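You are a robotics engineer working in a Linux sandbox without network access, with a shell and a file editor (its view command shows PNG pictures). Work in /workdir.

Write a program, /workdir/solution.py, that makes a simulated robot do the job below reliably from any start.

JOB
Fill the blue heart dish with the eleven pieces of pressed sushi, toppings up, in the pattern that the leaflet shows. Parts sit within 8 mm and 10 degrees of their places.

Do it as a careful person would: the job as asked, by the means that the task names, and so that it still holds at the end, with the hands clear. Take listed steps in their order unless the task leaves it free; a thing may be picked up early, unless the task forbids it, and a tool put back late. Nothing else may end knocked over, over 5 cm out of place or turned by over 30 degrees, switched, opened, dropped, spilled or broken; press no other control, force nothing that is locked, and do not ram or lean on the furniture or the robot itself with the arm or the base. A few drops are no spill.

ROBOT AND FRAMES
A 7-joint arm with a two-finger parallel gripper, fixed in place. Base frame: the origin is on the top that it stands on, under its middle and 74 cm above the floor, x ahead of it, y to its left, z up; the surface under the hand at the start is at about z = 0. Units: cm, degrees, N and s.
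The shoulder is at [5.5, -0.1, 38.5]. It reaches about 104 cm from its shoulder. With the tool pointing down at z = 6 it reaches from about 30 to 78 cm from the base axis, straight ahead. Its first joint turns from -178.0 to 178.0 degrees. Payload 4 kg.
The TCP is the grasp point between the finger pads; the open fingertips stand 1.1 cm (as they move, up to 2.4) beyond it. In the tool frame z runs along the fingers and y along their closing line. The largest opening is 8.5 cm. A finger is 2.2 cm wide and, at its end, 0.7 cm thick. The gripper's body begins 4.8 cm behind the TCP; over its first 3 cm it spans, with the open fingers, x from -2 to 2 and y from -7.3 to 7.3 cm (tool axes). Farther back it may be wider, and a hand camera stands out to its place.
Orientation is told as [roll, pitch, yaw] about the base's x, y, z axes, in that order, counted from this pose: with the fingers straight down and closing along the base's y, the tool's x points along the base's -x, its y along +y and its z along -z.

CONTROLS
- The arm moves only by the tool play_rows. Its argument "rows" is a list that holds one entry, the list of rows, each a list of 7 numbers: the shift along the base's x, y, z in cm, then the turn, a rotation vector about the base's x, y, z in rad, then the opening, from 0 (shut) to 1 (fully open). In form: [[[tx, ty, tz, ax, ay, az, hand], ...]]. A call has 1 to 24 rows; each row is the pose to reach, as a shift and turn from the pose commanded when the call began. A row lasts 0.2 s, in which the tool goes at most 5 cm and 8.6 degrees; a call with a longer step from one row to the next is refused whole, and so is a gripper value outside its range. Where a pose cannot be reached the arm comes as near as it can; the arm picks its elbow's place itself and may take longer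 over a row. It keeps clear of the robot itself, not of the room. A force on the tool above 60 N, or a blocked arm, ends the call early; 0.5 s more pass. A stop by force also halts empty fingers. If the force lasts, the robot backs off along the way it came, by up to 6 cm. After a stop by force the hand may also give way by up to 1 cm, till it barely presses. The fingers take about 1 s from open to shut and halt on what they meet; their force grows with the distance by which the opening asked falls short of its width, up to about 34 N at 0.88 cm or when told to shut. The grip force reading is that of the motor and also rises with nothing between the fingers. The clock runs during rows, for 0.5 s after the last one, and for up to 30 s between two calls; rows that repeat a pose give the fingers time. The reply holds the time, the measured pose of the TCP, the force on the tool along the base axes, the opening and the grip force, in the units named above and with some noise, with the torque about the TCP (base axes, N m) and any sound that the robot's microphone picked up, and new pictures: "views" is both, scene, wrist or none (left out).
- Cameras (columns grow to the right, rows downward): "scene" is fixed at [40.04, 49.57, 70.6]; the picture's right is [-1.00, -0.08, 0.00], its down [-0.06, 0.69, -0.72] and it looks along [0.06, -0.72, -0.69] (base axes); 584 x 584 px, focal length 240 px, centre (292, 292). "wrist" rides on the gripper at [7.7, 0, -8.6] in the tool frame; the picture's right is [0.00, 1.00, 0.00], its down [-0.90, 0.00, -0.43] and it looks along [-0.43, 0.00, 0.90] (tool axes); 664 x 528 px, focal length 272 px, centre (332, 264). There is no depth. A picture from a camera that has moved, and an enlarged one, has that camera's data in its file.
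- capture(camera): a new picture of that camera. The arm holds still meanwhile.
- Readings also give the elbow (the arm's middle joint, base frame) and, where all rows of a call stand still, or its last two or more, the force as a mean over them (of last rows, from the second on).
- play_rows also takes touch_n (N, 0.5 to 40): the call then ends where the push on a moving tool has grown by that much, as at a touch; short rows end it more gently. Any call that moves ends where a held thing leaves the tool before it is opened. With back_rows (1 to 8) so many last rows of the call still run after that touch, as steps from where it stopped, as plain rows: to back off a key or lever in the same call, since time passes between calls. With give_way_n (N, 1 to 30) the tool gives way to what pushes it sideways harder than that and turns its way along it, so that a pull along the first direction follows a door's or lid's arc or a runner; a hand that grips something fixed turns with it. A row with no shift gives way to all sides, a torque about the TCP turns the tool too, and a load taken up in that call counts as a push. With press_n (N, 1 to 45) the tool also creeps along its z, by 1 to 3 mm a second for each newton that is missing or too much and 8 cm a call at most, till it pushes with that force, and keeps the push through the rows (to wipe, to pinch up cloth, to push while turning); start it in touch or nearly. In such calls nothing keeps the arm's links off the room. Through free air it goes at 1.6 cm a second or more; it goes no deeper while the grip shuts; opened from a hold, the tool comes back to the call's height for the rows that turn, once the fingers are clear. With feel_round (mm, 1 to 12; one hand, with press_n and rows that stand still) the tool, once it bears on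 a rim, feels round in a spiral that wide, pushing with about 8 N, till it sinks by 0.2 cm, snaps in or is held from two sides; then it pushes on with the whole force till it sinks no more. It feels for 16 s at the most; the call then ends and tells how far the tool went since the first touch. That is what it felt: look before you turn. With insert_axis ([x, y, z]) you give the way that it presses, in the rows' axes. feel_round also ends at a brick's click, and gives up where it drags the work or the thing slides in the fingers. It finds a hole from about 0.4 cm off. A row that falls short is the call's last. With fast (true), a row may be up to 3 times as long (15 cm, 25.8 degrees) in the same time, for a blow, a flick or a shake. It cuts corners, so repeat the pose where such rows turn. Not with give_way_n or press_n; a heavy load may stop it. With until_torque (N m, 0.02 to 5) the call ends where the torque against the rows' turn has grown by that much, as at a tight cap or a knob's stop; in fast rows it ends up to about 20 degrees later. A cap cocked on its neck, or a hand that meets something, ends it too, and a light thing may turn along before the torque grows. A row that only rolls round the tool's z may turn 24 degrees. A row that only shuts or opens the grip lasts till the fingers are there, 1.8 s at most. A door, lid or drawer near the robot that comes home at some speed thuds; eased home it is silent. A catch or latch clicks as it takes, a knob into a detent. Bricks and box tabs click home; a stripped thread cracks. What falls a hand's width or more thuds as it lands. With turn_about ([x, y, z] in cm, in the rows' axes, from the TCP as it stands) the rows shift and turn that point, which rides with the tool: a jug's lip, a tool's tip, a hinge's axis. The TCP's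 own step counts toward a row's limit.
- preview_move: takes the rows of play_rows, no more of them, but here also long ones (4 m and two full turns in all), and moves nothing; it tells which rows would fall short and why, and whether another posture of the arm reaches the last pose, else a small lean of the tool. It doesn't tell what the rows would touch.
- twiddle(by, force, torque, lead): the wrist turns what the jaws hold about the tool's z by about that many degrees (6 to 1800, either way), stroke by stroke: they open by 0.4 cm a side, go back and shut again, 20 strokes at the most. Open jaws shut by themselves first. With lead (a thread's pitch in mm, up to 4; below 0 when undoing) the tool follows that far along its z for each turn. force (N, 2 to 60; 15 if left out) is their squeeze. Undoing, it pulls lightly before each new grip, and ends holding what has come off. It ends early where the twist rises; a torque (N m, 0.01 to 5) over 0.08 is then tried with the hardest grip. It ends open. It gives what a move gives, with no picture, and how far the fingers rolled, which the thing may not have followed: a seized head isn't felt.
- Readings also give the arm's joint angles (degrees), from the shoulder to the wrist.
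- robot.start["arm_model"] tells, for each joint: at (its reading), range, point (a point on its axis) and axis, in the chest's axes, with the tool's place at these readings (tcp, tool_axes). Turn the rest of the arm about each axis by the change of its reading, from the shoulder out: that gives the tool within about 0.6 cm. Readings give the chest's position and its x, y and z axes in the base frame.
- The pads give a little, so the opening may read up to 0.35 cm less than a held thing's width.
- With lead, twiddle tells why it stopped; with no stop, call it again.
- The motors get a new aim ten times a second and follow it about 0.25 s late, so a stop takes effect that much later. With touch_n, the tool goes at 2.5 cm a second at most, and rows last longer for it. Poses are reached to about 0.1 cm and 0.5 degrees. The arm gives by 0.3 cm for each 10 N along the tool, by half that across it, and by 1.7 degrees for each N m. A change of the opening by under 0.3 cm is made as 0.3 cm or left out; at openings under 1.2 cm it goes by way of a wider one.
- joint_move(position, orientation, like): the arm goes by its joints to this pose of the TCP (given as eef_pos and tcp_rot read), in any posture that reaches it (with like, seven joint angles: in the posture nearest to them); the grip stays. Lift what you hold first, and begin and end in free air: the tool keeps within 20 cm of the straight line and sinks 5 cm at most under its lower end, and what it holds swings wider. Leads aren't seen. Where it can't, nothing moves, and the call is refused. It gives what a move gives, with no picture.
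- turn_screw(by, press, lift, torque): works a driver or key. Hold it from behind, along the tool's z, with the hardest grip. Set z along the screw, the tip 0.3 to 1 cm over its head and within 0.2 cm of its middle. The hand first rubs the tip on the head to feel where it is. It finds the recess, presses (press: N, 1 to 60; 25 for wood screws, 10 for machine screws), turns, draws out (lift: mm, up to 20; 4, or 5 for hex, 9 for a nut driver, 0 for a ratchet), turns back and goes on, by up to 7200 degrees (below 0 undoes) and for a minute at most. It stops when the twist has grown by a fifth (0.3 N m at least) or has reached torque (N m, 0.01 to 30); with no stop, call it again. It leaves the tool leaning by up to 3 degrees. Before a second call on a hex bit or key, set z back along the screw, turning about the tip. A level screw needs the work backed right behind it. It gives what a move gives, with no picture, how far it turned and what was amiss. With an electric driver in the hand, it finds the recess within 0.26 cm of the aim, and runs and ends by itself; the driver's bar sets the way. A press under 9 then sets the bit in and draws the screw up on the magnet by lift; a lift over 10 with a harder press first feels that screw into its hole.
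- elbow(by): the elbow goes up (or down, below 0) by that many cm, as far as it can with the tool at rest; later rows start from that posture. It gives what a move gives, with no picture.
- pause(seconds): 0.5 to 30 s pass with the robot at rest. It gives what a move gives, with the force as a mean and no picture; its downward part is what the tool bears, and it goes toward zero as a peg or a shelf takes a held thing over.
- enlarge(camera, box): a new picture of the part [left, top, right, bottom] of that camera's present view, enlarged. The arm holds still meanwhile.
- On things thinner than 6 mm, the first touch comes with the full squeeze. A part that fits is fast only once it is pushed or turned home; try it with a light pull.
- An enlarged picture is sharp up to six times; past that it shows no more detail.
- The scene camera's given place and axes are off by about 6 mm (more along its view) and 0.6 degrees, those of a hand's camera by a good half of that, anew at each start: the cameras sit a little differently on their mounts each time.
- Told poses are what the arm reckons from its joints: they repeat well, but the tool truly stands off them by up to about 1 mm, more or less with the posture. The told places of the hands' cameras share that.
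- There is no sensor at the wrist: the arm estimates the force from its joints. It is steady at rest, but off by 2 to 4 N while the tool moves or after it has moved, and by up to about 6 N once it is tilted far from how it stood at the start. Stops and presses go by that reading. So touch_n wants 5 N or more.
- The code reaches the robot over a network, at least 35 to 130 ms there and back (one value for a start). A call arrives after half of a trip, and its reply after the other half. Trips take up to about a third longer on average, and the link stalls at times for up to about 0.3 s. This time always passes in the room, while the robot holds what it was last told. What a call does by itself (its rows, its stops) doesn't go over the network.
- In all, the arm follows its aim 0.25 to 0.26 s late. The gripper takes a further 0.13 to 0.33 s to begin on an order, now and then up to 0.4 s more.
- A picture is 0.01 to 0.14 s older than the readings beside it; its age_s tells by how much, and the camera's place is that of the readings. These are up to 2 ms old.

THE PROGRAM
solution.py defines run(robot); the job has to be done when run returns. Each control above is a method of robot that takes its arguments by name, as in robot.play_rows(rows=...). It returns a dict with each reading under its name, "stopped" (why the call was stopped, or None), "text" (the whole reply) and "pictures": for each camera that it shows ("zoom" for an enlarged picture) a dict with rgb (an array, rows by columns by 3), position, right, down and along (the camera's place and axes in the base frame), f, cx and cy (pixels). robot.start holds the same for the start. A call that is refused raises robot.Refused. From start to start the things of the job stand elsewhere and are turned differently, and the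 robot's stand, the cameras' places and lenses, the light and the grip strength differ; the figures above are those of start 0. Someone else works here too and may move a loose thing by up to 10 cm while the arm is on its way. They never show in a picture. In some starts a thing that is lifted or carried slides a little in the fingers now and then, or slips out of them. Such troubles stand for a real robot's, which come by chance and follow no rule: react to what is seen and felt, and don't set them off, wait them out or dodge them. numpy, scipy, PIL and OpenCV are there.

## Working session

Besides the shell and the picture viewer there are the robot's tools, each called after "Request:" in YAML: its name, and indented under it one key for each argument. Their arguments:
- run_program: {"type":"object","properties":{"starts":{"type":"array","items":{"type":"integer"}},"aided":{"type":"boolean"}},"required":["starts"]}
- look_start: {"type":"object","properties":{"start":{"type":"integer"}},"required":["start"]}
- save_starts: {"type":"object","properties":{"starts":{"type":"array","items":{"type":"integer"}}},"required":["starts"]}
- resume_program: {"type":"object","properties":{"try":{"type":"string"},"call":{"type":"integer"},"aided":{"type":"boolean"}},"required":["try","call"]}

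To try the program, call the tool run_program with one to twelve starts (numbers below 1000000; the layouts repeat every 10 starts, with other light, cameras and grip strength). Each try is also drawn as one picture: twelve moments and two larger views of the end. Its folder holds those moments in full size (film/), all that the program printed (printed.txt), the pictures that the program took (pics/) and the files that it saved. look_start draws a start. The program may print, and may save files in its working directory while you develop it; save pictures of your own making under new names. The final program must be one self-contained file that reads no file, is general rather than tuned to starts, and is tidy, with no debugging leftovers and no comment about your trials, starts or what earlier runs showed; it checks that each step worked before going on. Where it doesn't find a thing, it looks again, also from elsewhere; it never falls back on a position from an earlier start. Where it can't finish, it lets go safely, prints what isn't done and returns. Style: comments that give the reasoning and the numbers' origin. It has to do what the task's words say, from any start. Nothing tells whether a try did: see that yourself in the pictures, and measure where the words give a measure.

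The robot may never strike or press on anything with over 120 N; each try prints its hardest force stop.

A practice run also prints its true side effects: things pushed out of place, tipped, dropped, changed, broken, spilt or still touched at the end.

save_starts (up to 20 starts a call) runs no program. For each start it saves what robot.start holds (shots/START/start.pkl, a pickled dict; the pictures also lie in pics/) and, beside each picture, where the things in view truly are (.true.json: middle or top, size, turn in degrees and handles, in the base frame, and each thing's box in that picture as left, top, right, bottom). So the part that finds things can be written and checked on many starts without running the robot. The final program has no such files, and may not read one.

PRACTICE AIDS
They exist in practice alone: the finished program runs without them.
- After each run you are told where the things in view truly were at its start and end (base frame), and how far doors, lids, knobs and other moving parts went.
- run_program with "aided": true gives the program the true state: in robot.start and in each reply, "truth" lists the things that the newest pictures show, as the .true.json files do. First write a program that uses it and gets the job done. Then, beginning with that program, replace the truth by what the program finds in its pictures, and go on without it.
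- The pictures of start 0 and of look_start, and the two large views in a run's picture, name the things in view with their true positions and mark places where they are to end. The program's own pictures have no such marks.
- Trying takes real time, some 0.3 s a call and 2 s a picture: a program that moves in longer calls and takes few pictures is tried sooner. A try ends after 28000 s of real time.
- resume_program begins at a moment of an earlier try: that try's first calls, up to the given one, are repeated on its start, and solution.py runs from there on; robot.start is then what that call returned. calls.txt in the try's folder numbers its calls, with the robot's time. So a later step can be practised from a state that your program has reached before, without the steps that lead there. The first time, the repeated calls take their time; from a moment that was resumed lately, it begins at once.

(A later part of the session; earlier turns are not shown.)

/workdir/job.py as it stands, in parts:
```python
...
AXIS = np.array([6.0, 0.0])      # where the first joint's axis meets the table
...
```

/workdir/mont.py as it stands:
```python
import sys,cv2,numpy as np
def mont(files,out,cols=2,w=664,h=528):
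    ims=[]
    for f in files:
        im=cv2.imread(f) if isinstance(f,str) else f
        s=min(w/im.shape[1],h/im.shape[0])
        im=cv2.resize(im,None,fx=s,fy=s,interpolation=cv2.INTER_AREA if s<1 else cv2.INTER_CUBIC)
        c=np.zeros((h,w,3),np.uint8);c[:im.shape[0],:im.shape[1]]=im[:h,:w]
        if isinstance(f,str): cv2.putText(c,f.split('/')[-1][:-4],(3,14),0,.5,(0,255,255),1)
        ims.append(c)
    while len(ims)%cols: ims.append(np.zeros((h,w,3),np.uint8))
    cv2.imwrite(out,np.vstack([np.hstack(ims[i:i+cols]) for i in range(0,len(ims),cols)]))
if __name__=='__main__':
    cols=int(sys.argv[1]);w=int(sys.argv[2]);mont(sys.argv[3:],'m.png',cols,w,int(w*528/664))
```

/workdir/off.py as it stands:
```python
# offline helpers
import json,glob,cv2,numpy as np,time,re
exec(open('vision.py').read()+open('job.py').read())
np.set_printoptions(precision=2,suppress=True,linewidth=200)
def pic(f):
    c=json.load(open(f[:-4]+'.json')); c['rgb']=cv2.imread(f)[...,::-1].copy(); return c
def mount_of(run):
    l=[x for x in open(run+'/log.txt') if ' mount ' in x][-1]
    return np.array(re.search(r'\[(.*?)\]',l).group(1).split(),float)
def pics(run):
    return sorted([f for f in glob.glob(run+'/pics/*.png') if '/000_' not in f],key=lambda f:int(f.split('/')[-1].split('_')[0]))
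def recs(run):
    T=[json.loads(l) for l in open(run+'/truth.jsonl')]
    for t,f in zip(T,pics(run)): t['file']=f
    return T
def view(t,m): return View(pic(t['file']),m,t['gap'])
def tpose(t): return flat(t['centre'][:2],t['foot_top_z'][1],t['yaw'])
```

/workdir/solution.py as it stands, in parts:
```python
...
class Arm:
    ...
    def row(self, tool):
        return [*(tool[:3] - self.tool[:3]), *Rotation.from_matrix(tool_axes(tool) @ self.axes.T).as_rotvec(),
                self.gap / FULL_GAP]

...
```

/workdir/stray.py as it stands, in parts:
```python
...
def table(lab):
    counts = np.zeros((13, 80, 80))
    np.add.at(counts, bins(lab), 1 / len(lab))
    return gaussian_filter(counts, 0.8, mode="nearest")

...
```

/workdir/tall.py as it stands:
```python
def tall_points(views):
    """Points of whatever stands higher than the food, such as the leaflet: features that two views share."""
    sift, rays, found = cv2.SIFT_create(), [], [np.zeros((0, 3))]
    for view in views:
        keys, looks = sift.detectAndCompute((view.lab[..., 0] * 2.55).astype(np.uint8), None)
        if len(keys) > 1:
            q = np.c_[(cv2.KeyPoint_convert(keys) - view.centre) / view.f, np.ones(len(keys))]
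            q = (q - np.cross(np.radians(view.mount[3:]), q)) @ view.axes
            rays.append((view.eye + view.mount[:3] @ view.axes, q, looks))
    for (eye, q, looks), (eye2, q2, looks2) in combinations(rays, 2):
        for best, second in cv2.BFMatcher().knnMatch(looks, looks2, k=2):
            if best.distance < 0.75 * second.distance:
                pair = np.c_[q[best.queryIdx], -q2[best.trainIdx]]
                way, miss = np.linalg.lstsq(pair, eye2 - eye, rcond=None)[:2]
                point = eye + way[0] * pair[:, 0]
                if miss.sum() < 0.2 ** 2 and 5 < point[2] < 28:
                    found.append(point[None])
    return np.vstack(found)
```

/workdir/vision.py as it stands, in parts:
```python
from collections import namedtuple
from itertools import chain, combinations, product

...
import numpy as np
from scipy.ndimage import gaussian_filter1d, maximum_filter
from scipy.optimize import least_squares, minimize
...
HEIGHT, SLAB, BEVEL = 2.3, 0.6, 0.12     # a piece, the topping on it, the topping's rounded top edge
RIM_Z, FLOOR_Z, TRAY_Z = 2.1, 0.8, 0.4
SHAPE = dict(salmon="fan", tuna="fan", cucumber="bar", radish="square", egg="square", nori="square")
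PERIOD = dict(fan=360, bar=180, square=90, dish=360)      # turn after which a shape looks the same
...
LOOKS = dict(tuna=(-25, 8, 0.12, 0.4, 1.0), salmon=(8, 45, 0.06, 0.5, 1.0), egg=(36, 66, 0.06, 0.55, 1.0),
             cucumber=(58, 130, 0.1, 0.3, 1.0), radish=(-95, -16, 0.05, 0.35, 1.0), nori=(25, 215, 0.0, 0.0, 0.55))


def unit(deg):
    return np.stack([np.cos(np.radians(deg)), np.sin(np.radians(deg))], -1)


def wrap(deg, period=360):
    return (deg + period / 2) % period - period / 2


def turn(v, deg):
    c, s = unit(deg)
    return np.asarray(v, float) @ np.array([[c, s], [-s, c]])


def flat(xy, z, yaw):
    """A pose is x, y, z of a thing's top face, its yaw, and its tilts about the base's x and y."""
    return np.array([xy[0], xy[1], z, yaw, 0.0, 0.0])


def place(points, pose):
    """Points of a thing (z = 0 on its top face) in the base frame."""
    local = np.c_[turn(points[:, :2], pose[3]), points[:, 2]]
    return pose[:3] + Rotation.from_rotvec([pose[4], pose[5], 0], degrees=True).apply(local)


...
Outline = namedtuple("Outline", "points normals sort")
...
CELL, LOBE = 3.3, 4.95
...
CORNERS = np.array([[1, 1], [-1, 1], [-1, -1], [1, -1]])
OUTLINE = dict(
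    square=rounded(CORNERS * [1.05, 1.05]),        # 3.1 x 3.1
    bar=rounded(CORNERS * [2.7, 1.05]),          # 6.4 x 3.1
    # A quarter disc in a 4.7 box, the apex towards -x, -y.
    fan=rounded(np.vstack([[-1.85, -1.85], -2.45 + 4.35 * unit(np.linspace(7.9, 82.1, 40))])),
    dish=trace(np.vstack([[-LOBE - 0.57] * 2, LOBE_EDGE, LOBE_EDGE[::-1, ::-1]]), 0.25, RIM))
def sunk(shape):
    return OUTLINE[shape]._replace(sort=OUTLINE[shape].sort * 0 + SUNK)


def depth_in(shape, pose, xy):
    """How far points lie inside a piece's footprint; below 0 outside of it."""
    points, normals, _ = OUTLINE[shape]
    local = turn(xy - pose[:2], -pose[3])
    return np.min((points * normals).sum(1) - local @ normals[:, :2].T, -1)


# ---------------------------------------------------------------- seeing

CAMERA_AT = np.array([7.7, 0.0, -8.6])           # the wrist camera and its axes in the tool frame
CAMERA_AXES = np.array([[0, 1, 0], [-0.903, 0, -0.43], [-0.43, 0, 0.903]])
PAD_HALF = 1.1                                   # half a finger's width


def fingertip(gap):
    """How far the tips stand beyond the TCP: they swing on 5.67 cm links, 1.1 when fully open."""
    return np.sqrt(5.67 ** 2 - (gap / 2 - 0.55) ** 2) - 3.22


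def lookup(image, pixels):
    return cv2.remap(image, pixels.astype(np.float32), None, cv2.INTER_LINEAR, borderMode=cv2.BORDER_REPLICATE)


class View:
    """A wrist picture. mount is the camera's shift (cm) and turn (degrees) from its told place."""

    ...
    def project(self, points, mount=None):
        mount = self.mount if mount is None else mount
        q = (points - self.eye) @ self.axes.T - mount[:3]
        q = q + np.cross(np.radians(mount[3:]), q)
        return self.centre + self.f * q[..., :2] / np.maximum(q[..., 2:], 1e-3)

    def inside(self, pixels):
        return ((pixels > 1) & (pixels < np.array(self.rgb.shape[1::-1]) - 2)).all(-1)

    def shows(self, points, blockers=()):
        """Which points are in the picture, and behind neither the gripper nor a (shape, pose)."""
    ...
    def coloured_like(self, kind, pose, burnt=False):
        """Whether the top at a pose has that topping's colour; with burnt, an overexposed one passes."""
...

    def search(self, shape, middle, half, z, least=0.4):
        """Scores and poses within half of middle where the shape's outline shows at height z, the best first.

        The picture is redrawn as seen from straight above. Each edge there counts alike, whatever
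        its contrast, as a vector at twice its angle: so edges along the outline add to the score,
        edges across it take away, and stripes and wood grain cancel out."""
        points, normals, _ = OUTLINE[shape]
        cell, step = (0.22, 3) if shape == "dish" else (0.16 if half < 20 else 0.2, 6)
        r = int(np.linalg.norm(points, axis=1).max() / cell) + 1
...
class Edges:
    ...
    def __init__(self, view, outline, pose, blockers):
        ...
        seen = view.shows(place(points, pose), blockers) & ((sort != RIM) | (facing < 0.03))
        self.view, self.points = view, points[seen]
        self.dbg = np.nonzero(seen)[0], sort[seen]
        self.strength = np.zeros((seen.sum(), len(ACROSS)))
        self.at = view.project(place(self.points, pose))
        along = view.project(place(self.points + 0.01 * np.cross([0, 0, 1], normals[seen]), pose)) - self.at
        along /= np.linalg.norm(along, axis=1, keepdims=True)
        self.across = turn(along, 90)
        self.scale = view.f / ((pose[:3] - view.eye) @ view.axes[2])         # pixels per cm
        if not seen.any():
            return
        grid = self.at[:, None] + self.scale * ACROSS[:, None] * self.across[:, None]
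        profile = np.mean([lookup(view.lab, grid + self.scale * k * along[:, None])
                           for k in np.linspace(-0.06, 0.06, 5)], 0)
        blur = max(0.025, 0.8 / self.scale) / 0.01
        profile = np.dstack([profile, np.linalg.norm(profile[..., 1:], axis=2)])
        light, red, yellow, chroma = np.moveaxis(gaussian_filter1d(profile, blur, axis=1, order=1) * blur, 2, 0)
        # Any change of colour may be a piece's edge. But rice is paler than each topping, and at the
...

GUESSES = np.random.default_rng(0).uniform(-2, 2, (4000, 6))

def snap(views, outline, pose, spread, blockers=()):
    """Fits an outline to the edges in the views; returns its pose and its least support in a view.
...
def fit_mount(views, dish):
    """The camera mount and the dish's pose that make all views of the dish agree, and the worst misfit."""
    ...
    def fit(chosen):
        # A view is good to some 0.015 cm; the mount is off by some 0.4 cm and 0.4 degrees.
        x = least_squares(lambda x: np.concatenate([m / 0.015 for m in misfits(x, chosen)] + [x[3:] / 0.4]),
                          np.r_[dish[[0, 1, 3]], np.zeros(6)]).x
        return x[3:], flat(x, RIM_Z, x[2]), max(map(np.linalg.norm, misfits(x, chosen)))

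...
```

```bash
cd /workdir && cat > t11.py <<'E'
exec(open('off.py').read()); exec(open('tall.py').read())
from mont import mont
D=sorted(glob.glob('runs/020_*'))[:6]+sorted(glob.glob('runs/025_*'))[:6]; ims=[]
for i,d in enumerate(D):
    m=mount_of(d); R=recs(d); V=[view(r,m) for r in R[:14] if r['tag']=='stations']; t=time.time()
    P=tall_points(V); print(d,len(V),len(P),'%.1f'%(time.time()-t))
    a=turn(P[:,:2]-AXIS,45); im=np.full((450,240,3),255,np.uint8)
    for x in (0,42,52): cv2.line(im,(30+3*x,0),(30+3*x,450),(200,200,200))
    for (x,y),z in zip(a,P[:,2]):
        cv2.circle(im,(int(30+3*x),int(190-3*y)),1,(255,0,0),-1); cv2.circle(im,(int(30+3*x),int(449-3*z)),1,(0,0,255),-1)
    ims.append(im)
mont(ims,'m.png',6,240,450)
E
python3 t11.py
```

```text
runs/020_start0 8 399 2.7
runs/020_start2 8 393 1.4
runs/020_start3 6 149 1.0
runs/020_start4 7 292 1.6
runs/020_start5 5 34 0.9
runs/020_start6 5 74 0.6
runs/025_start110 8 360 1.5
runs/025_start111 7 251 2.2
runs/025_start113 8 206 1.5
runs/025_start115 8 330 1.5
runs/025_start116 5 108 1.2
runs/025_start117 8 354 3.5
```

View /workdir/m.png

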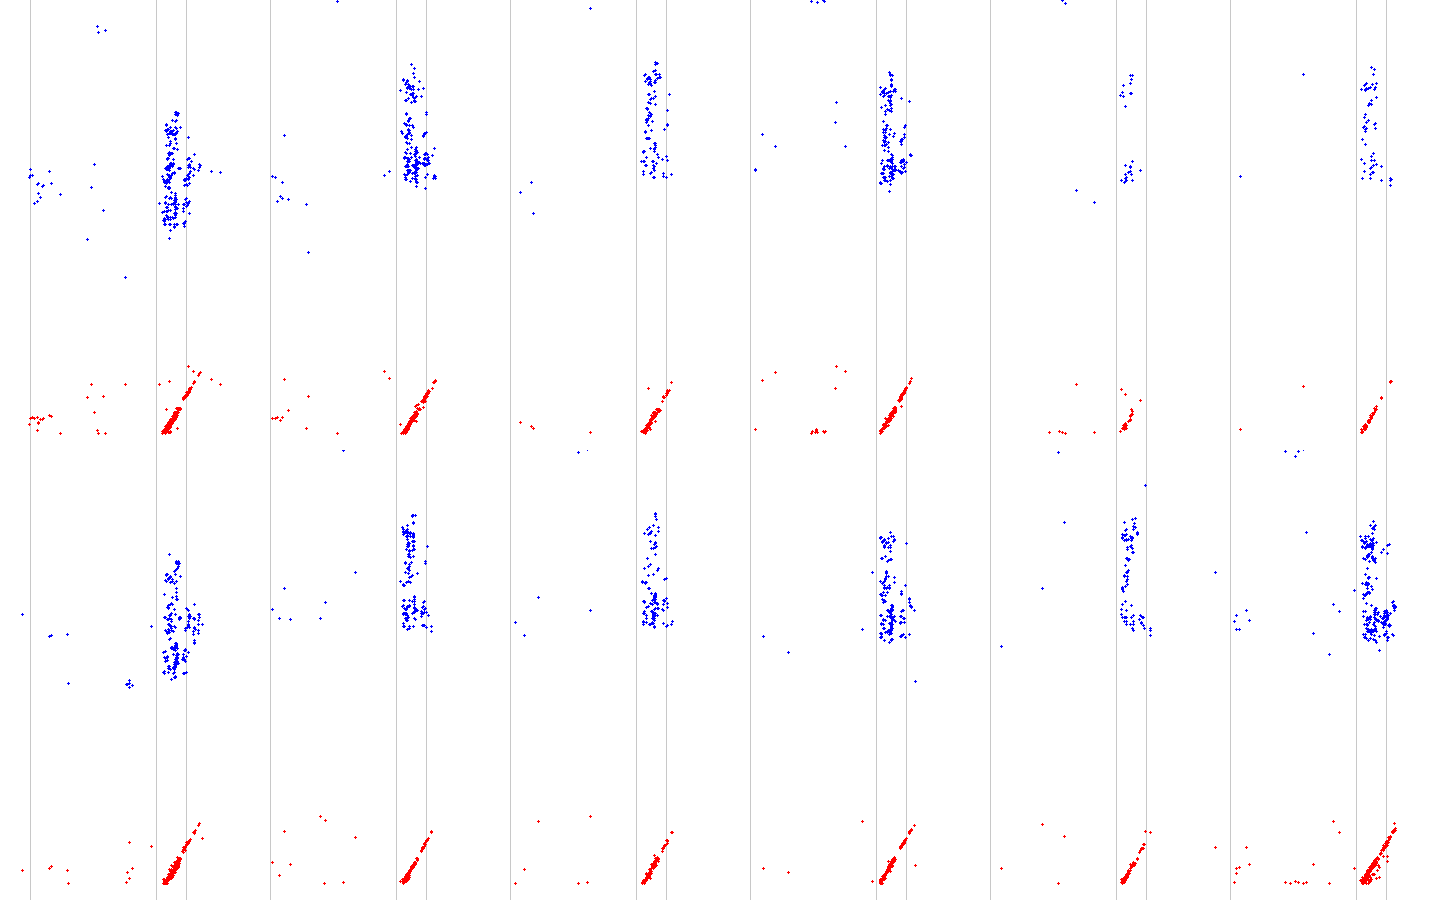

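```bash
cd /workdir && cp vision.py vision_v1.py && cp job.py job_v1.py && python3 - <<'E'
s=open('vision.py').read()
s=s.replace('''from collections import namedtuple
''','''"""Fills the heart dish with the eleven pieces of sushi, in the leaflet's pattern and order.

All measuring is done with the wrist camera, whose true mount is first found from the dish. Each
piece is measured just before it is picked, again in the hand over its slot, and once more after
it is let go. A piece that is not where it should be is searched for, stood up on a tray if it
has fallen over, and fetched anew. Units are cm and degrees.
"""
from collections import namedtuple
''',1)
s=s.replace("from scipy.ndimage import gaussian_filter1d, maximum_filter","from scipy.ndimage import gaussian_filter, gaussian_filter1d, maximum_filter")
s=s.replace('''             cucumber=(58, 130, 0.1, 0.3, 1.0), radish=(-95, -16, 0.05, 0.35, 1.0), nori=(25, 215, 0.0, 0.0, 0.55))
''','''             cucumber=(58, 130, 0.1, 0.3, 1.0), radish=(-95, -16, 0.05, 0.35, 1.0), nori=(25, 215, 0.0, 0.0, 0.55))
# Their colours in white light, which serve until a piece of the kind has been seen from close by.
PLAIN_RGB = dict(tuna=(0.82, 0.4, 0.42), salmon=(0.93, 0.62, 0.44), egg=(0.9, 0.78, 0.4), cucumber=(0.52, 0.68, 0.33),
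                 radish=(0.8, 0.56, 0.75), nori=(0.2, 0.2, 0.18), rice=(0.75, 0.6, 0.58))
RANDOM = np.random.default_rng(0)
''',1)
s=s.replace('''def place(points, pose):
''','''def tilt(pose):
    return np.hypot(pose[4], pose[5])


def place(points, pose):
''',1)
s=s.replace('''    return np.min((points * normals).sum(1) - local @ normals[:, :2].T, -1)

''','''    return np.min((points * normals).sum(1) - local @ normals[:, :2].T, -1)


# Points all over a piece, their outward normals times the area each stands for, and which are rice.
Skin = namedtuple("Skin", "points areas rice")


def skin(shape):
    points, normals, _ = (part[::3] for part in OUTLINE[shape])          # 0.45 apart
    grid = np.array(list(product(np.arange(-7, 8) * 0.44, repeat=2)))
    face = np.pad(grid[depth_in(shape, np.zeros(6), grid) > 0.1], ((0, 0), (0, 1)))
    parts = [(face - [0, 0, z], 0 * face + [0, 0, way * 0.44 ** 2]) for z, way in ((0, 1), (HEIGHT, -1))]
    levels = np.r_[0, SLAB / 2, np.linspace(SLAB, HEIGHT, 5)]
    parts += [(points - [0, 0, (a + b) / 2], normals * 0.45 * (b - a)) for a, b in zip(levels, levels[1:])]
    points, areas = map(np.vstack, zip(*parts))
    return Skin(points, areas, points[:, 2] < -SLAB)


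SKIN = {shape: skin(shape) for shape in ("fan", "bar", "square")}

''',1)
s=s.replace('''    def inside(self, pixels):
''','''    def rays(self, pixels):
        q = np.c_[(pixels - self.centre) / self.f, np.ones(len(pixels))]
        return (q - np.cross(np.radians(self.mount[3:]), q)) @ self.axes

    def scale(self, point):
        """Pixels per cm at a point."""
        return self.f / max((point - self.eye) @ self.axes[2], 1)

    def inside(self, pixels):
''',1)
s=s.replace('''    def search(self, shape, middle''','''    def samples(self, shape, pose):
        """The colours that a piece shows: those of its topping and those of its rice."""
        points, areas, rice = SKIN[shape]
        at = place(points, pose)
        out, ray = place(points + areas, pose) - at, self.eye - at
        facing = (out * ray).sum(1) > 0.25 * np.linalg.norm(out, axis=1) * np.linalg.norm(ray, axis=1)
        rgb = lookup(self.rgb, self.project(at)[None])[0]
        return [rgb[facing & self.shows(at) & (rice == part)] for part in (False, True)]

    def search(self, shape, middle''',1)
s=s.replace("        self.scale = view.f / ((pose[:3] - view.eye) @ view.axes[2])         # pixels per cm\n","        self.scale = view.scale(pose[:3])\n")
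s=s.replace("GUESSES = np.random.default_rng(0).uniform(-2, 2, (4000, 6))","GUESSES = RANDOM.uniform(-2, 2, (4000, 6))")
s+='''

def find_leaflet(views):
    """The leaflet's plane (a normal towards the robot, and its offset) from print that two views share, or None."""
    sift, features, points = cv2.SIFT_create(), [], []
    for view in views:
        keys, marks = sift.detectAndCompute((view.lab[..., 0] * 2.55).astype(np.uint8), None)
        if len(keys) > 1:
            features.append((view.eye + view.mount[:3] @ view.axes, view.rays(cv2.KeyPoint_convert(keys)), marks))
    for (eye, rays, marks), (eye2, rays2, marks2) in combinations(features, 2):
        for best, second in cv2.BFMatcher().knnMatch(marks, marks2, k=2):
            if best.distance < 0.75 * second.distance:
                pair = np.c_[rays[best.queryIdx], -rays2[best.trainIdx]]
                way, miss = np.linalg.lstsq(pair, eye2 - eye, rcond=None)[:2]
                point = eye + way[0] * pair[:, 0]
                if miss.sum() < 0.2 ** 2 and 5 < point[2] < 28:          # the rays meet, above the food
                    points.append(point)
    plane, most = None, 12
    for _ in range(300 if len(points) > most else 0):
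        a, b, c = RANDOM.choice(points, 3, replace=False)
        normal = np.cross(b - a, c - a)
        normal *= np.sign(-normal[:2] @ a[:2]) / (np.linalg.norm(normal) + 1e-9)
        count = (np.abs((points - a) @ normal) < 0.4).sum()
        if count > most and 0.2 < normal[2] < 0.7:       # it leans back by some 30 degrees
            plane, most = (normal, normal @ a), count
    return plane


# ---------------------------------------------------------------- finding a fallen piece

# A fallen piece may lie any way up, so it is found by its colours and not by its top's outline.

def cells(lab):
    return tuple(np.moveaxis(((lab + [0, 64, 64]) / [8, 2, 2]).astype(int).clip(0, 79), -1, 0))


def frequencies(lab):
    counts = np.zeros((13, 80, 80))
    np.add.at(counts, cells(lab), 1 / max(len(lab), 1))
    return gaussian_filter(counts, 0.8, mode="nearest")


def palette(samples):
    """How often each colour may show on a surface that showed these, in other shade and glare."""
    rgb = RANDOM.choice(np.vstack(samples), 20000)
    rgb = np.clip(rgb * np.exp(RANDOM.uniform(-0.7, 0.5, (len(rgb), 1))), 0, 1)
    rgb += (1 - rgb) * 0.35 * RANDOM.random((len(rgb), 1)) ** 2
    return frequencies(cv2.cvtColor(rgb.astype(np.float32)[None], cv2.COLOR_RGB2Lab)[0])


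def evidence(view, palettes, kind, known, centre, around):
    """For each pixel, from -1 to 1: whether it is the sought piece's topping, and whether its rice.

    Against that speak the known pieces' own colours where those stand, and the colours of the
    background, which is all that lies further than around from the centre."""
    lab = cv2.GaussianBlur(view.lab, (0, 0), 0.04 * view.scale(centre))
    colour, blank = cells(lab), np.zeros(lab.shape[:2], np.uint8)
    top, rice, other = palettes[kind][colour], palettes["rice"][colour], np.zeros(blank.shape)
    apart = cv2.circle(blank.copy(), view.project(centre).astype(int).tolist(), int(around * view.scale(centre)), 1, -1) == 0
    for neighbour, pose in known:
        pixels = view.project(place(1.08 * SKIN[SHAPE[neighbour]].points + [0, 0, 0.1], pose))
        if view.inside(pixels).any():
            mask = cv2.fillConvexPoly(blank.copy(), cv2.convexHull(pixels.astype(np.int32)), 1) > 0
            other = np.maximum(other, mask * np.maximum(rice, palettes[neighbour][colour]))
            apart &= ~mask
    other += frequencies(lab[apart][::3])[colour] + 2e-5                 # no colour is quite impossible
    return (np.dstack([top - other, rice - other]) / (top + rice + other)[..., None]).astype(np.float32)


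def locate(views, maps, shape, centre):
    """The pose near centre in which a piece best covers the evidence of all views, and its merit:
    about 0.6 for the true pose. Random poses are bred in ever smaller steps, the best surviving."""
    points, areas, rice = SKIN[shape]
    middle, size = points.mean(0), np.linalg.norm(areas, axis=1).sum() / 4       # its mean silhouette

    def merit(centres, turns, soft, thin):
        matrices = turns.as_matrix().transpose(0, 2, 1)
        at, out = centres[:, None] + (points - middle)[::thin] @ matrices, areas[::thin] @ matrices
        total = 0
        for view, shown in zip(views, soft):
            shown, ray = lookup(shown, view.project(at)), (view.eye - centre) / np.linalg.norm(view.eye - centre)
            total += ((out @ ray).clip(0) * np.where(rice[::thin], shown[..., 1], shown[..., 0])).sum(1)
        return total * thin / len(views) / size + at[..., 2].min(1).clip(max=0)  # nothing lies in the table

    centres = centre + RANDOM.uniform(-1, 1, (6000, 3)) * [2.5, 2.5, 1.7]
    turns = Rotation.from_quat(RANDOM.normal(size=(6000, 4)))
    for keep, step in zip((80, 60, 40, 30, 20, 12, 8, 6, 4, 3, 2, 1), np.geomspace(0.6, 0.04, 12)):
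        soft = [cv2.GaussianBlur(m, (0, 0), max(0.12, step / 2) * view.scale(centre)) for view, m in zip(views, maps)]
        thin = 3 if keep > 15 else 1
        best = np.argsort(-merit(centres, turns, soft, thin))[:keep]
        for _ in range(3):
            parents, change = np.repeat(best, 40), RANDOM.normal(0, step, (40 * keep, 6)) * RANDOM.random((40 * keep, 1))
            change[::40] = 0
            centres, turns = centres[parents] + change[:, :3], Rotation.from_rotvec(change[:, 3:] / 1.2) * turns[parents]
            merits = merit(centres, turns, soft, thin)
            best = merits.reshape(keep, 40).argmax(1) + 40 * np.arange(keep)
        centres, turns = centres[best], turns[best]
    up = turns[0].apply([0, 0, 1])
    lean = np.array([-up[1], up[0], 0]) * np.arccos(up[2]) / np.hypot(up[0], up[1])
    yaw = (Rotation.from_rotvec(-lean) * turns[0]).as_rotvec()[2]
    return np.r_[centres[0] - turns[0].apply(middle), np.degrees([yaw, *lean[:2]])], merits.max()
'''
open('vision.py','w').write(s)
E
cat > job.py <<'E'


# ---------------------------------------------------------------- moving

# A tool pose is x, y, z of the TCP; the heading of the camera's side; the pitch about the closing
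# line, which leans the wrist towards that heading; and the roll, which is that line's own slope.
FULL_GAP = 8.5
AXIS = np.array([6.0, 0.0])      # where the first joint's axis meets the table
WRIST_BACK, WRIST_LEAST = 31.0, 24.8     # the wrist lies this far behind the TCP, and folds no nearer to AXIS
HIGH = 32.0                      # a TCP this high clears the leaflet (26.5)
FELT = 0.35                      # a motor force from which on the jaws hold something; empty they read 0.1 N


class GiveUp(Exception):
    """The job cannot go on."""


def azimuth(xy):
    return np.degrees(np.arctan2(xy[1] - AXIS[1], xy[0] - AXIS[0]))


def tool_axes(tool):
    return Rotation.from_euler("ZXY", tool[[3, 5, 4]], degrees=True).as_matrix() * [1, -1, -1]


def wrist_from_axis(tool):
    return tool[:2] - WRIST_BACK * tool_axes(tool)[:2, 2] - AXIS


def shifted(tool, x, y, z):
    return tool + [x, y, z, 0, 0, 0]


def at_height(tool, z):
    return shifted(tool, 0, 0, z - tool[2])


def in_reach(tool):
    """The pose, moved outwards as far as the wrist needs it."""
    wrist = wrist_from_axis(tool)
    return shifted(tool, *(wrist * max(0, WRIST_LEAST / np.linalg.norm(wrist) - 1)), 0)


def drawn_back(tool, rise):
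    """The pose moved back along the fingers until it is that much higher."""
    along = tool_axes(tool)[:, 2]
    return shifted(tool, *(along * rise / along[2]))


def between(start, goal, step, turn_step):
    """Even steps from one pose to another, the last of which is the goal."""
    count = int(max(np.linalg.norm((goal - start)[:3]) / step, np.abs(goal - start)[3:].sum() / turn_step)) + 1
    return np.linspace(start, goal, count + 1)[1:]


class Arm:
    """Keeps track of the commanded pose, since rows count from that and not from the measured one."""

    def __init__(self, robot):
        self.robot, self.reply = robot, robot.start
        self.gap, self.mount = FULL_GAP, np.zeros(6)
        # The last joint tells how the hand is wound up, which the orientation alone does not.
        self.tool = np.array([0, 0, 0, azimuth(robot.start["eef_pos"]) + robot.start["joint angles"][6], 0, 0])
        self.take_measured_pose()

    def take_measured_pose(self):
        axes = Rotation.from_euler("xyz", self.reply["tcp_rot"], degrees=True).as_matrix() * [-1, -1, 1]
        heading, roll, pitch = Rotation.from_matrix(axes).as_euler("ZXY", degrees=True)
        self.tool = np.array([*self.reply["eef_pos"], self.tool[3] + wrap(heading - self.tool[3]), pitch, roll])

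    def path(self, goals, step, turn_step):
        """One call's poses on the way through the goals, each with the number of goals passed by then."""
        path, last = [], self.tool
        for number, goal in enumerate(goals):
            for via in [*map(in_reach, between(last, goal, step, turn_step)[:-1]), goal]:
                path += [(tool, number) for tool in between(last, via, step + 0.4, turn_step)]
                last = via
            path[-1] = goal, number + 1
        return path[:24]

    def rows(self, path, gap):
        rows, before = [], np.zeros(3)
        for tool, _ in path:
            spin = Rotation.from_matrix(tool_axes(tool) @ tool_axes(self.tool).T).as_rotvec()
            if np.linalg.norm(spin - before) > np.pi:    # past half a turn the vector would flip
                spin *= 1 - 2 * np.pi / np.linalg.norm(spin)
            rows.append([*(tool[:3] - self.tool[:3]), *spin, gap / FULL_GAP])
            before = spin
        return [rows]

    def reaches(self, goals, gap):
        """Whether the arm can go through these poses without meeting its limits or its own stand."""
        try:
            return "would fall short" not in self.robot.preview_move(rows=self.rows(self.path(goals, 20, 60), gap))
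        except self.robot.Refused:
            return False

    def go(self, *goals, gap=None, step=4.0, **options):
        """Moves through the goals, step cm a row. False if it does not get there."""
        self.gap = self.gap if gap is None else gap
        goals, stops = list(goals), 0
        while goals and stops < 6:
            path = self.path(goals, step, 8.4)
            self.reply = self.robot.play_rows(rows=self.rows(path, self.gap), **options)
            stopped = self.reply["stopped"]
            if not stopped and np.linalg.norm(self.reply["eef_pos"] - path[-1][0][:3]) < 0.5:
                self.tool, goals = path[-1][0], goals[path[-1][1]:]
                continue
            self.take_measured_pose()
            # With so light a grip a reported loss may be none; the next picture decides.
            if stopped and "left the tool" not in str(stopped):
                return False
            reached = min(path, key=lambda p: np.linalg.norm(p[0] - self.tool))[1]
            goals, stops = goals[min(reached, len(goals) - 1):], stops + 1
            if not stopped and self.tool[2] > 6:         # fell short at the robot's own stand: go round it
                goals.insert(0, shifted(self.tool, *(1.5 * unit(azimuth(self.tool))), 0))
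        return not goals

    def travel(self, goal, z, **options):
        """Goes to the goal, or as near as the arm reaches, no lower than z: up, across, then down."""
        z = max(z, min(self.tool[2], goal[2]))
        ways = [at_height(self.tool, z)] * int(self.tool[2] < z) + [at_height(goal, z)] * int(goal[2] < z)
        for _ in range(2):
            if self.go(*ways, goal, **options) or not self.reply["stopped"]:
                return
            ways = [at_height(self.tool, z + 3), at_height(goal, z + 3)]
        raise GiveUp(f"the arm is stopped on its way ({self.reply['stopped']})")

    def feels(self):
        """Whether the jaws press on something, by a mean of the motor's force, which is noisy."""
        return np.mean([self.reply["grasp_force"]] + [self.robot.pause(seconds=0.5)["grasp_force"] for _ in range(2)]) > FELT

    def look(self, point=None, half=0.0):
        """The wrist picture: all of it, or enlarged to half cm around a point."""
        if point is None:
            return View(self.robot.capture(camera="wrist")["pictures"]["wrist"], self.mount, self.gap)
        lens = self.robot.start["pictures"]["wrist"]
        size = np.array(lens["rgb"].shape[1::-1])
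        q = CAMERA_AXES @ ((point - self.tool[:3]) @ tool_axes(self.tool) - CAMERA_AT)
        radius = np.minimum(lens["f"] * half / max(q[2], 1) * size / size[1], size / 2)
        middle = np.clip([lens["cx"], lens["cy"]] + lens["f"] * q[:2] / max(q[2], 1), radius, size - radius)
        box = [int(v) for v in (*(middle - radius), *(middle + radius))]
        return View(self.robot.enlarge(camera="wrist", box=box)["pictures"]["zoom"], self.mount, self.gap)

    def hand(self):
        """1 if the camera is swung to the left of the arm, else -1."""
        return 1 if self.tool[3] > azimuth(self.tool) else -1

    def over(self, xy, z, swing=None):
        """A pose from which the camera looks down on xy. It sees 19 degrees ahead of straight down and
        35 back to the fingers, so it stands 8 ahead. swing is its heading from the radial one."""
        if swing is None:
            swing = np.clip(self.tool[3] - azimuth(self.tool), -100, 100)
        heading = azimuth(xy) + swing
        back = CAMERA_AT[0] - (z - CAMERA_AT[2] - RIM_Z) * np.tan(np.radians(8))
        return in_reach(np.array([*(xy - back * unit(heading)), z, heading, 0, 0]))


# ---------------------------------------------------------------- planning

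# The leaflet's pattern in the dish's frame, in its order: four fans, two bars, five squares.
Slot = namedtuple("Slot", "kind xy yaw")
FAN = LOBE / 2 - 0.025           # a fan's middle from the lobe's: half its box and a 0.1 joint
SLOTS = [Slot("salmon", (LOBE + FAN, -FAN), -90), Slot("salmon", (-FAN, LOBE + FAN), 90),
         Slot("tuna", (LOBE + FAN, FAN), 0), Slot("tuna", (FAN, LOBE + FAN), 0),
         Slot("cucumber", (CELL / 2, -CELL), 0), Slot("cucumber", (-CELL, CELL / 2), 90),
         Slot("radish", (-CELL, -CELL), 0), Slot("nori", (0, 0), 0),
         Slot("egg", (CELL, 0), 0), Slot("egg", (0, CELL), 0), Slot("radish", (CELL, CELL), 0)]
TOP_Z = FLOOR_Z + HEIGHT
WALL = LOBE + 0.29               # the rim's inner edge from a lobe's middle

# Where a shape is gripped, its width there, and the headings that close on it so. A fan is taken
# from its apex to the middle of its arc, for its weight lies on that line.
Hold = namedtuple("Hold", "at width sides")
HOLD = dict(fan=Hold((-0.61, -0.61), 4.5, (135, -45)), bar=Hold((0, 0), 3.1, (0, 180)),
            square=Hold((0, 0), 3.1, (0, 90, 180, 270)))
# All lines along which a fallen piece can be gripped: a point, the direction, the width, a cost.
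LINES = dict(fan=[((-0.61, -0.61), (1, 1, 0), 4.5, 0), ((0, -1.3), (1, 0, 0), 4.7, 15),
                  ((-1.3, 0), (0, 1, 0), 4.7, 15), ((-0.3, -0.3), (0, 0, 1), HEIGHT, 15)],
             bar=[((0, 0), (0, 1, 0), 3.1, 0), ((0, 0), (1, 0, 0), 6.4, 5), ((0, 0), (0, 0, 1), HEIGHT, 15)],
             square=[((0, 0), (0, 1, 0), 3.1, 0), ((0, 0), (1, 0, 0), 3.1, 0), ((0, 0), (0, 0, 1), HEIGHT, 15)])
# Closed further than 1 mm under a thing's width the jaws may press with 20 N, and rice dents from
# 7 N on. 1 mm gives about 1 N, under which a heavy piece creeps down a little while it is carried.
SQUEEZE = 0.1
PLAY = 1.0                       # the jaws open this much wider than the piece
CARRY_TIPS = TOP_Z + HEIGHT + 0.3        # even a piece hanging from the very tips clears the others
# Corners of the gripper's body and of the camera, in the tool frame.
BODY = np.array([(x, y, -4.8) for x in (-2, 2) for y in (-7.3, 0, 7.3)] + [(10, -1.5, -7.5), (10, 1.5, -7.5)])

Grasp = namedtuple("Grasp", "cost side pitch depth spin")
TOO_HARD = 40                    # a grasp's cost from which on it is not tried


def in_dish(dish, local):
    """A pose in the dish's frame, in the base frame."""
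    return flat(dish[:2] + turn(local[:2], dish[3]), local[2], dish[3] + local[3])


def wall_room(xy):
    """How far points of the dish's frame lie inside its wall."""
    x, y = xy[..., 0], xy[..., 1]
    return np.maximum(*(np.minimum(a + WALL, WALL - np.hypot(np.maximum(a - LOBE, 0), b)) for a, b in ((x, y), (y, x))))


def best_place(number, filled):
    """The pose in the dish that shares a slot's spare room evenly between the wall, the pieces that
    are there and those still to come."""
    slot = SLOTS[number]
    points = turn(OUTLINE[SHAPE[slot.kind]].points[:, :2], slot.yaw)
    others = [(SHAPE[s.kind], filled.get(k, flat(s.xy, TOP_Z, s.yaw))) for k, s in enumerate(SLOTS) if k != number]

    def crowding(xy):
        gaps = [wall_room(xy + points).min()] + [-depth_in(shape, pose, xy + points).max() for shape, pose in others]
        return np.exp(-np.array(gaps) / 0.1).sum()

    options = dict(initial_simplex=slot.xy + 0.1 * CORNERS[:3], xatol=0.005, fatol=1e-3)
    return flat(minimize(crowding, slot.xy, method="Nelder-Mead", options=options).x, TOP_Z, slot.yaw)


def tool_for(shape, pose, side, pitch, depth):
    """The tool pose that holds a level piece with the fingertips depth under its top."""
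    middle = pose[:2] + turn(HOLD[shape].at, pose[3])
    heading = azimuth(middle) + wrap(pose[3] + side - azimuth(middle))
    tips = np.array([*(middle - depth / 2 * np.tan(np.radians(pitch)) * unit(heading)), pose[2] - depth, heading, pitch, 0])
    return shifted(tips, *(-tool_axes(tips)[:, 2] * fingertip(HOLD[shape].width)))


def dip(pitch):
    """How far a pitched fingertip's corner reaches under its middle."""
    return PAD_HALF * abs(np.sin(np.radians(pitch)))


def hand_points(width):
    """Points of the hand, with those that the fingers sweep as they close to that width. A finger
    is 0.7 thick at its tip and thickens from there."""
    return np.vstack([BODY, [(x, y * (width / 2 + k * (PLAY / 2 + 0.8 + 0.6 * back)), fingertip(width) - back)
                             for x, y, k, back in product(np.linspace(-PAD_HALF, PAD_HALF, 4), (-1, 1),
                                                          (0, 0.33, 0.67, 1), (0, 0.6, 1.3, 2.5))]])


# ---------------------------------------------------------------- the job

# Places to look round from (distance from AXIS, azimuth). The first five overlap so that all
# within easy reach is seen twice; the others serve when something is still missing.
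FAR = 50                         # further out the hand would come near the walls
STATIONS = [AXIS + r * unit(a) for r, angles in ((33, (-75, -50, -25, 0, 25)), (FAR, (35, 15, -5, -25, -50, -75)),
                                                 (33, (-100, -62, -37, -12, 12, 50, 75))) for a in angles]
# Places round a fallen piece that show it from above and some 25 degrees aslant from four sides:
# outwards, to the left, and the camera's swing.
RING = [(0, 20, 90), (18, 0, 90), (0, 0, 0), (-14, 0, -90), (0, -20, -90)]
SURE = 0.7                       # the support of a true outline; chance edges give less


class Job:
    def __init__(self, robot):
        self.arm = Arm(robot)
        self.dish = self.leaflet = None
        self.filled = {}                 # slot number: pose in the dish's frame
        self.loose = {kind: [] for kind in SHAPE}        # poses of the pieces still to be fetched
        self.trail = {kind: [] for kind in SHAPE}        # where the last piece of a kind was handled
        self.colours = {name: [np.array([rgb])] for name, rgb in PLAIN_RGB.items()}
        self.tray_places = []            # where the pieces stood at first
        self.home = None                 # the tool pose at which to set down the piece in the hand
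        self.failures = 0                # attempts in a row that filled no slot

    # -- what stands where

    def placed(self):
        return [(SLOTS[k].kind, in_dish(self.dish, local)) for k, local in self.filled.items()]

    def blockers(self):
        return [(SHAPE[kind], pose) for kind, pose in self.placed()]

    def known(self):
        return self.placed() + [(kind, pose) for kind, poses in self.loose.items() for pose in poses]

    def is_taken(self, xy, margin, kinds=tuple(SHAPE)):
        """Whether a place lies within margin of a known piece of these kinds."""
        return any(kind in kinds and depth_in(SHAPE[kind], pose, xy) > -margin for kind, pose in self.known())

    def dish_room(self, xy):
        return wall_room(turn(xy - self.dish[:2], -self.dish[3]))

    def dish_middle(self):
        return place(np.array([[1.5, 1.5, 0]]), self.dish)[0]

    def slot_pose(self, number):
        return in_dish(self.dish, flat(SLOTS[number].xy, TOP_Z, SLOTS[number].yaw))

    def wanted(self, kind):
        """The free slots for a kind of piece."""
        return [k for k, slot in enumerate(SLOTS) if slot.kind == kind and k not in self.filled]

    def missing(self):
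        """The kinds that have more free slots than known loose pieces."""
        return [kind for kind in SHAPE if len(self.loose[kind]) < len(self.wanted(kind))]

    def ground(self, xy, but=None):
        """The height of the highest thing known to lie under each point, but for the piece at that pose."""
        room = self.dish_room(xy)
        height = np.select([room > 0.25, room > -0.6], [FLOOR_Z, RIM_Z], TRAY_Z)
        for kind, pose in self.known():
            if pose is not but and np.linalg.norm(xy - pose[:2], axis=1).min() < 4:
                height = np.maximum(height, pose[2] * (depth_in(SHAPE[kind], pose, xy) > -0.2))
        return height

    # -- looking round

    def stations(self, near=None):
        """Pictures from high up, one after another: the five main ones first, or those nearest a place."""
        arm, spots = self.arm, list(STATIONS)
        if near is not None:
            spots.sort(key=lambda xy: np.linalg.norm(xy - near))
        elif azimuth(arm.tool) > azimuth(spots[2]):
            spots[:5] = spots[4::-1]
        swing = 90 * arm.hand()          # the picture's long side lies radially
        for xy in spots:
            arm.travel(arm.over(xy, HIGH, swing), HIGH, gap=FULL_GAP, step=4.5)
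            yield arm.look()

    def find_dish(self, near=None):
        """Looks round until two views agree on the dish, as they do not on its picture in the leaflet."""
        views, sightings = [], []
        for view in self.stations(near):
            views.append(view)
            for _, start in view.search("dish", view.eye[:2], 22, RIM_Z)[:1]:
                if snap([view], OUTLINE["dish"], start, [0.25, 0.25, 0.5, 1.5, 0, 0])[1] > 0.55:
                    sightings.append(start)
            for a, b in combinations(sightings[::-1], 2):
                if np.linalg.norm(a[:2] - b[:2]) < 2 and abs(wrap(a[3] - b[3])) < 10:
                    self.dish = a
                    return views
        raise GiveUp("the dish is not to be found")

    def calibrate(self):
        """Finds the camera's true mount from the dish, seen from two sides, two heights and aside."""
        arm = self.arm
        for _ in range(3):
            middle, hand, views = self.dish_middle(), arm.hand(), []
            for aside, z, swing in ((9, 28, 90), (-9, 28, 90), (0, 15, 90), (0, 17, 0), (0, 15, -90)):
                arm.travel(arm.over(middle[:2] + hand * aside * unit(azimuth(middle) + 90), z, hand * swing), z)
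                views.append(arm.look(middle, 12))
            mount, dish, misfit = fit_mount(views, self.dish)
            if misfit < 0.05:            # more means that the dish was moved meanwhile
                arm.mount[:], self.dish = mount, dish
                return
            self.find_dish(middle[:2])
        raise GiveUp("the views of the dish do not agree")

    def survey(self, views):
        """Looks round until each free slot has a piece. A piece counts once two views agree on it
        at a piece's height, which those printed on the upright leaflet never do."""
        sightings, seen = [], []
        for view in chain(views, self.stations()):
            seen.append(view)
            found = [(score, shape, pose) for shape in SKIN
                     for score, pose in view.search(shape, view.eye[:2], 33, TRAY_Z + HEIGHT, least=0.62)]
            found.sort(key=lambda f: -f[0])
            for rank, (_, shape, pose) in enumerate(found):
                if self.is_taken(pose[:2], 1) or self.dish_room(pose[:2]) > -1 \
                        or any(depth_in(s, p, pose[:2]) > -1 for _, s, p in found[:rank]):
                    continue
                for kind in [k for k in self.missing() if SHAPE[k] == shape and view.coloured_like(k, pose)]:
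                    if any(k == kind and np.linalg.norm(eye - view.eye) > 6 and np.linalg.norm((p - pose)[:2]) < 0.7
                           and abs(wrap(p[3] - pose[3], PERIOD[shape])) < 13 for k, p, eye in sightings):
                        self.loose[kind].append(pose)
                        self.tray_places.append(pose[:2])
                        break
                    sightings.append((kind, pose, view.eye))
            if not self.missing():
                break
        self.leaflet = find_leaflet(seen[:8])

    def look_at_dish(self, swing=None):
        """Measures the dish anew from above, and returns that view."""
        arm = self.arm
        for attempt in range(4):
            arm.travel(arm.over(self.dish_middle()[:2], 16, swing), 12)
            view = arm.look(self.dish_middle(), 11.5)
            dish, support = snap([view], OUTLINE["dish"], self.dish, [0.25, 0.25, 0, 1.5, 0, 0], self.blockers())
            if support > SURE - 0.05 * attempt:          # a fallen piece may hide some of the rim
                self.dish = dish
                return view
            self.find_dish(self.dish[:2])
        raise GiveUp("the dish does not show clearly")

    def in_slot(self, number, pose):
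        """A piece's pose in the dish's frame if it sits in that slot, with a margin on 8 mm and 10 degrees."""
        kind, xy, yaw = SLOTS[number]
        local, off = turn(pose[:2] - self.dish[:2], -self.dish[3]), wrap(pose[3] - self.dish[3] - yaw, PERIOD[SHAPE[kind]])
        sits = np.linalg.norm(local - xy) < 0.65 and abs(off) < 8 and abs(pose[2] - TOP_Z) < 0.3 and tilt(pose) < 6
        return flat(local, TOP_Z, yaw + off) if sits else None

    def inspect(self, numbers):
        """Checks the pieces in these slots. Glare may hide one, so a doubt gets a look from the other side."""
        found = {}
        for swing in (None, -70 * self.arm.hand()):
            view = self.look_at_dish(swing)
            for number in set(numbers) - set(found):
                kind = SLOTS[number].kind
                pose, support = snap([view], sunk(SHAPE[kind]), self.slot_pose(number), [0.3, 0.3, 0, 4, 0, 0])
                local = self.in_slot(number, pose)
                if local is not None and support > SURE and view.coloured_like(kind, pose, burnt=True):
                    found[number] = local
            if len(found) == len(numbers):
                break
        self.filled = found

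    # -- fetching a piece

    def strain(self, tool):
        """The cost of a pose: a wrist too near the base, a wound-up hand, the camera towards the
        robot, or the hand within 2 cm of the leaflet (the wrist, which is thicker, within 7)."""
        swing, reach, axes = abs(tool[3] - azimuth(tool)), np.linalg.norm(tool[:2] - AXIS), tool_axes(tool)
        cost = (100 * max(0, WRIST_LEAST - np.linalg.norm(wrist_from_axis(tool))) + (swing / 90) ** 4
                + 100 * (swing > 168) + 0.1 * max(0, swing - 50) * max(0, 24 - reach))
        if self.leaflet is not None:
            normal, offset = self.leaflet
            room = min(((tool[:3] + BODY @ axes.T) @ normal).min() - 2, (tool[:3] - WRIST_BACK * axes[:, 2]) @ normal - 7)
            cost += np.clip(8 * (offset - room), 0, 30)  # no veto, since the plane is wider than the leaflet
        return cost

    def lowest_tips(self, shape, pose, side):
        """How far down the open fingers can go beside a piece: to just over what lies under them."""
        inner = HOLD[shape].width / 2
        feet = np.array([[x, s * y] for x in np.linspace(-PAD_HALF, PAD_HALF, 5) for s in (-1, 1)
                         for y in np.linspace(inner, inner + PLAY / 2 + 0.9, 4)])
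        return max(self.ground(pose[:2] + turn(HOLD[shape].at + turn(feet, side), pose[3]), pose).max(), FLOOR_Z) + 0.13

    def plan(self, pose, number):
        """The grasps that take a piece to a slot, the easiest first. The pitch stays, so the piece stays level."""
        shape, grasps = SHAPE[SLOTS[number].kind], []
        for side, spin in product(HOLD[shape].sides, range(0, 360, PERIOD[shape])):
            end = self.slot_pose(number) + [0, 0, 0, spin, 0, 0]
            # A deep grip is the safer, but where the tips must stay over the neighbours the piece
            # has that much further to drop. Squares are light and hold at less.
            deepest = 1.6 if self.lowest_tips(shape, end, side) < TOP_Z else 1.15 if shape == "square" else 1.35
            room = pose[2] - self.lowest_tips(shape, pose, side)
            for pitch in range(-32, 33, 2):
                depth = min(deepest, room - dip(pitch))
                cost = sum(self.strain(tool_for(shape, p, side, pitch, depth)) for p in (pose, end))
                cost += abs(pitch) / 2 + 10 * (deepest - depth) + 100 * (depth < 0.7)
                grasps.append(Grasp(cost, side, pitch, depth, spin))
        return sorted(grasps)

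    def try_out(self, pose, number):
        """The easiest grasp for which the arm reaches both ends, or None."""
        shape = SHAPE[SLOTS[number].kind]
        for grasp in self.plan(pose, number)[:40]:
            ends = [tool_for(shape, p, *grasp[1:4]) for p in (pose, self.slot_pose(number) + [0, 0, 0, grasp.spin, 0, 0])]
            ways = [drawn_back(end, rise) for end in ends for rise in (9, 0, 9)]
            if grasp.cost < TOO_HARD and self.arm.reaches(ways, HOLD[shape].width + PLAY):
                return grasp
        return None

    def choose(self):
        """The next slot, and the piece for it that also leaves the other slot of its kind a good one.
        Among pieces of one shape the leaflet leaves the order free, so an awkward one can wait."""
        free = [k for k in range(len(SLOTS)) if k not in self.filled]
        for number in [k for k in free if SHAPE[SLOTS[k].kind] == SHAPE[SLOTS[free[0]].kind]]:
            kind = SLOTS[number].kind
            poses, later = self.loose[kind], [k for k in self.wanted(kind) if k != number]
            costs = [self.plan(pose, number)[0].cost for pose in poses]
            rest = [min((self.plan(p, k)[0].cost for k in later for p in poses if p is not pose), default=0) for pose in poses]
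            if min(costs) < TOO_HARD:
                return number, poses.pop(np.argmin(np.where(np.less(costs, TOO_HARD), np.add(costs, rest), np.inf)))
        return free[0], self.loose[SLOTS[free[0]].kind].pop(0)

    def spot(self, view, kind, near, half):
        """The loose piece of that kind that shows nearest to a pose, or None."""
        shape = SHAPE[kind]
        starts = [pose for _, pose in view.search(shape, near[:2], half, near[2], least=0.56)]
        for start in sorted(starts, key=lambda p: np.linalg.norm(p[:2] - near[:2])):
            if view.coloured_like(kind, start, burnt=half < 3) and not self.is_taken(start[:2], 1):
                pose, support = snap([view], OUTLINE[shape], start, [0.15, 0.15, 0.25, 3, 0, 0], self.blockers())
                if support > 0.6:
                    pose[3] = near[3] + wrap(pose[3] - near[3], PERIOD[shape])
                    return pose
        return None

    def close_in(self, number, pose):
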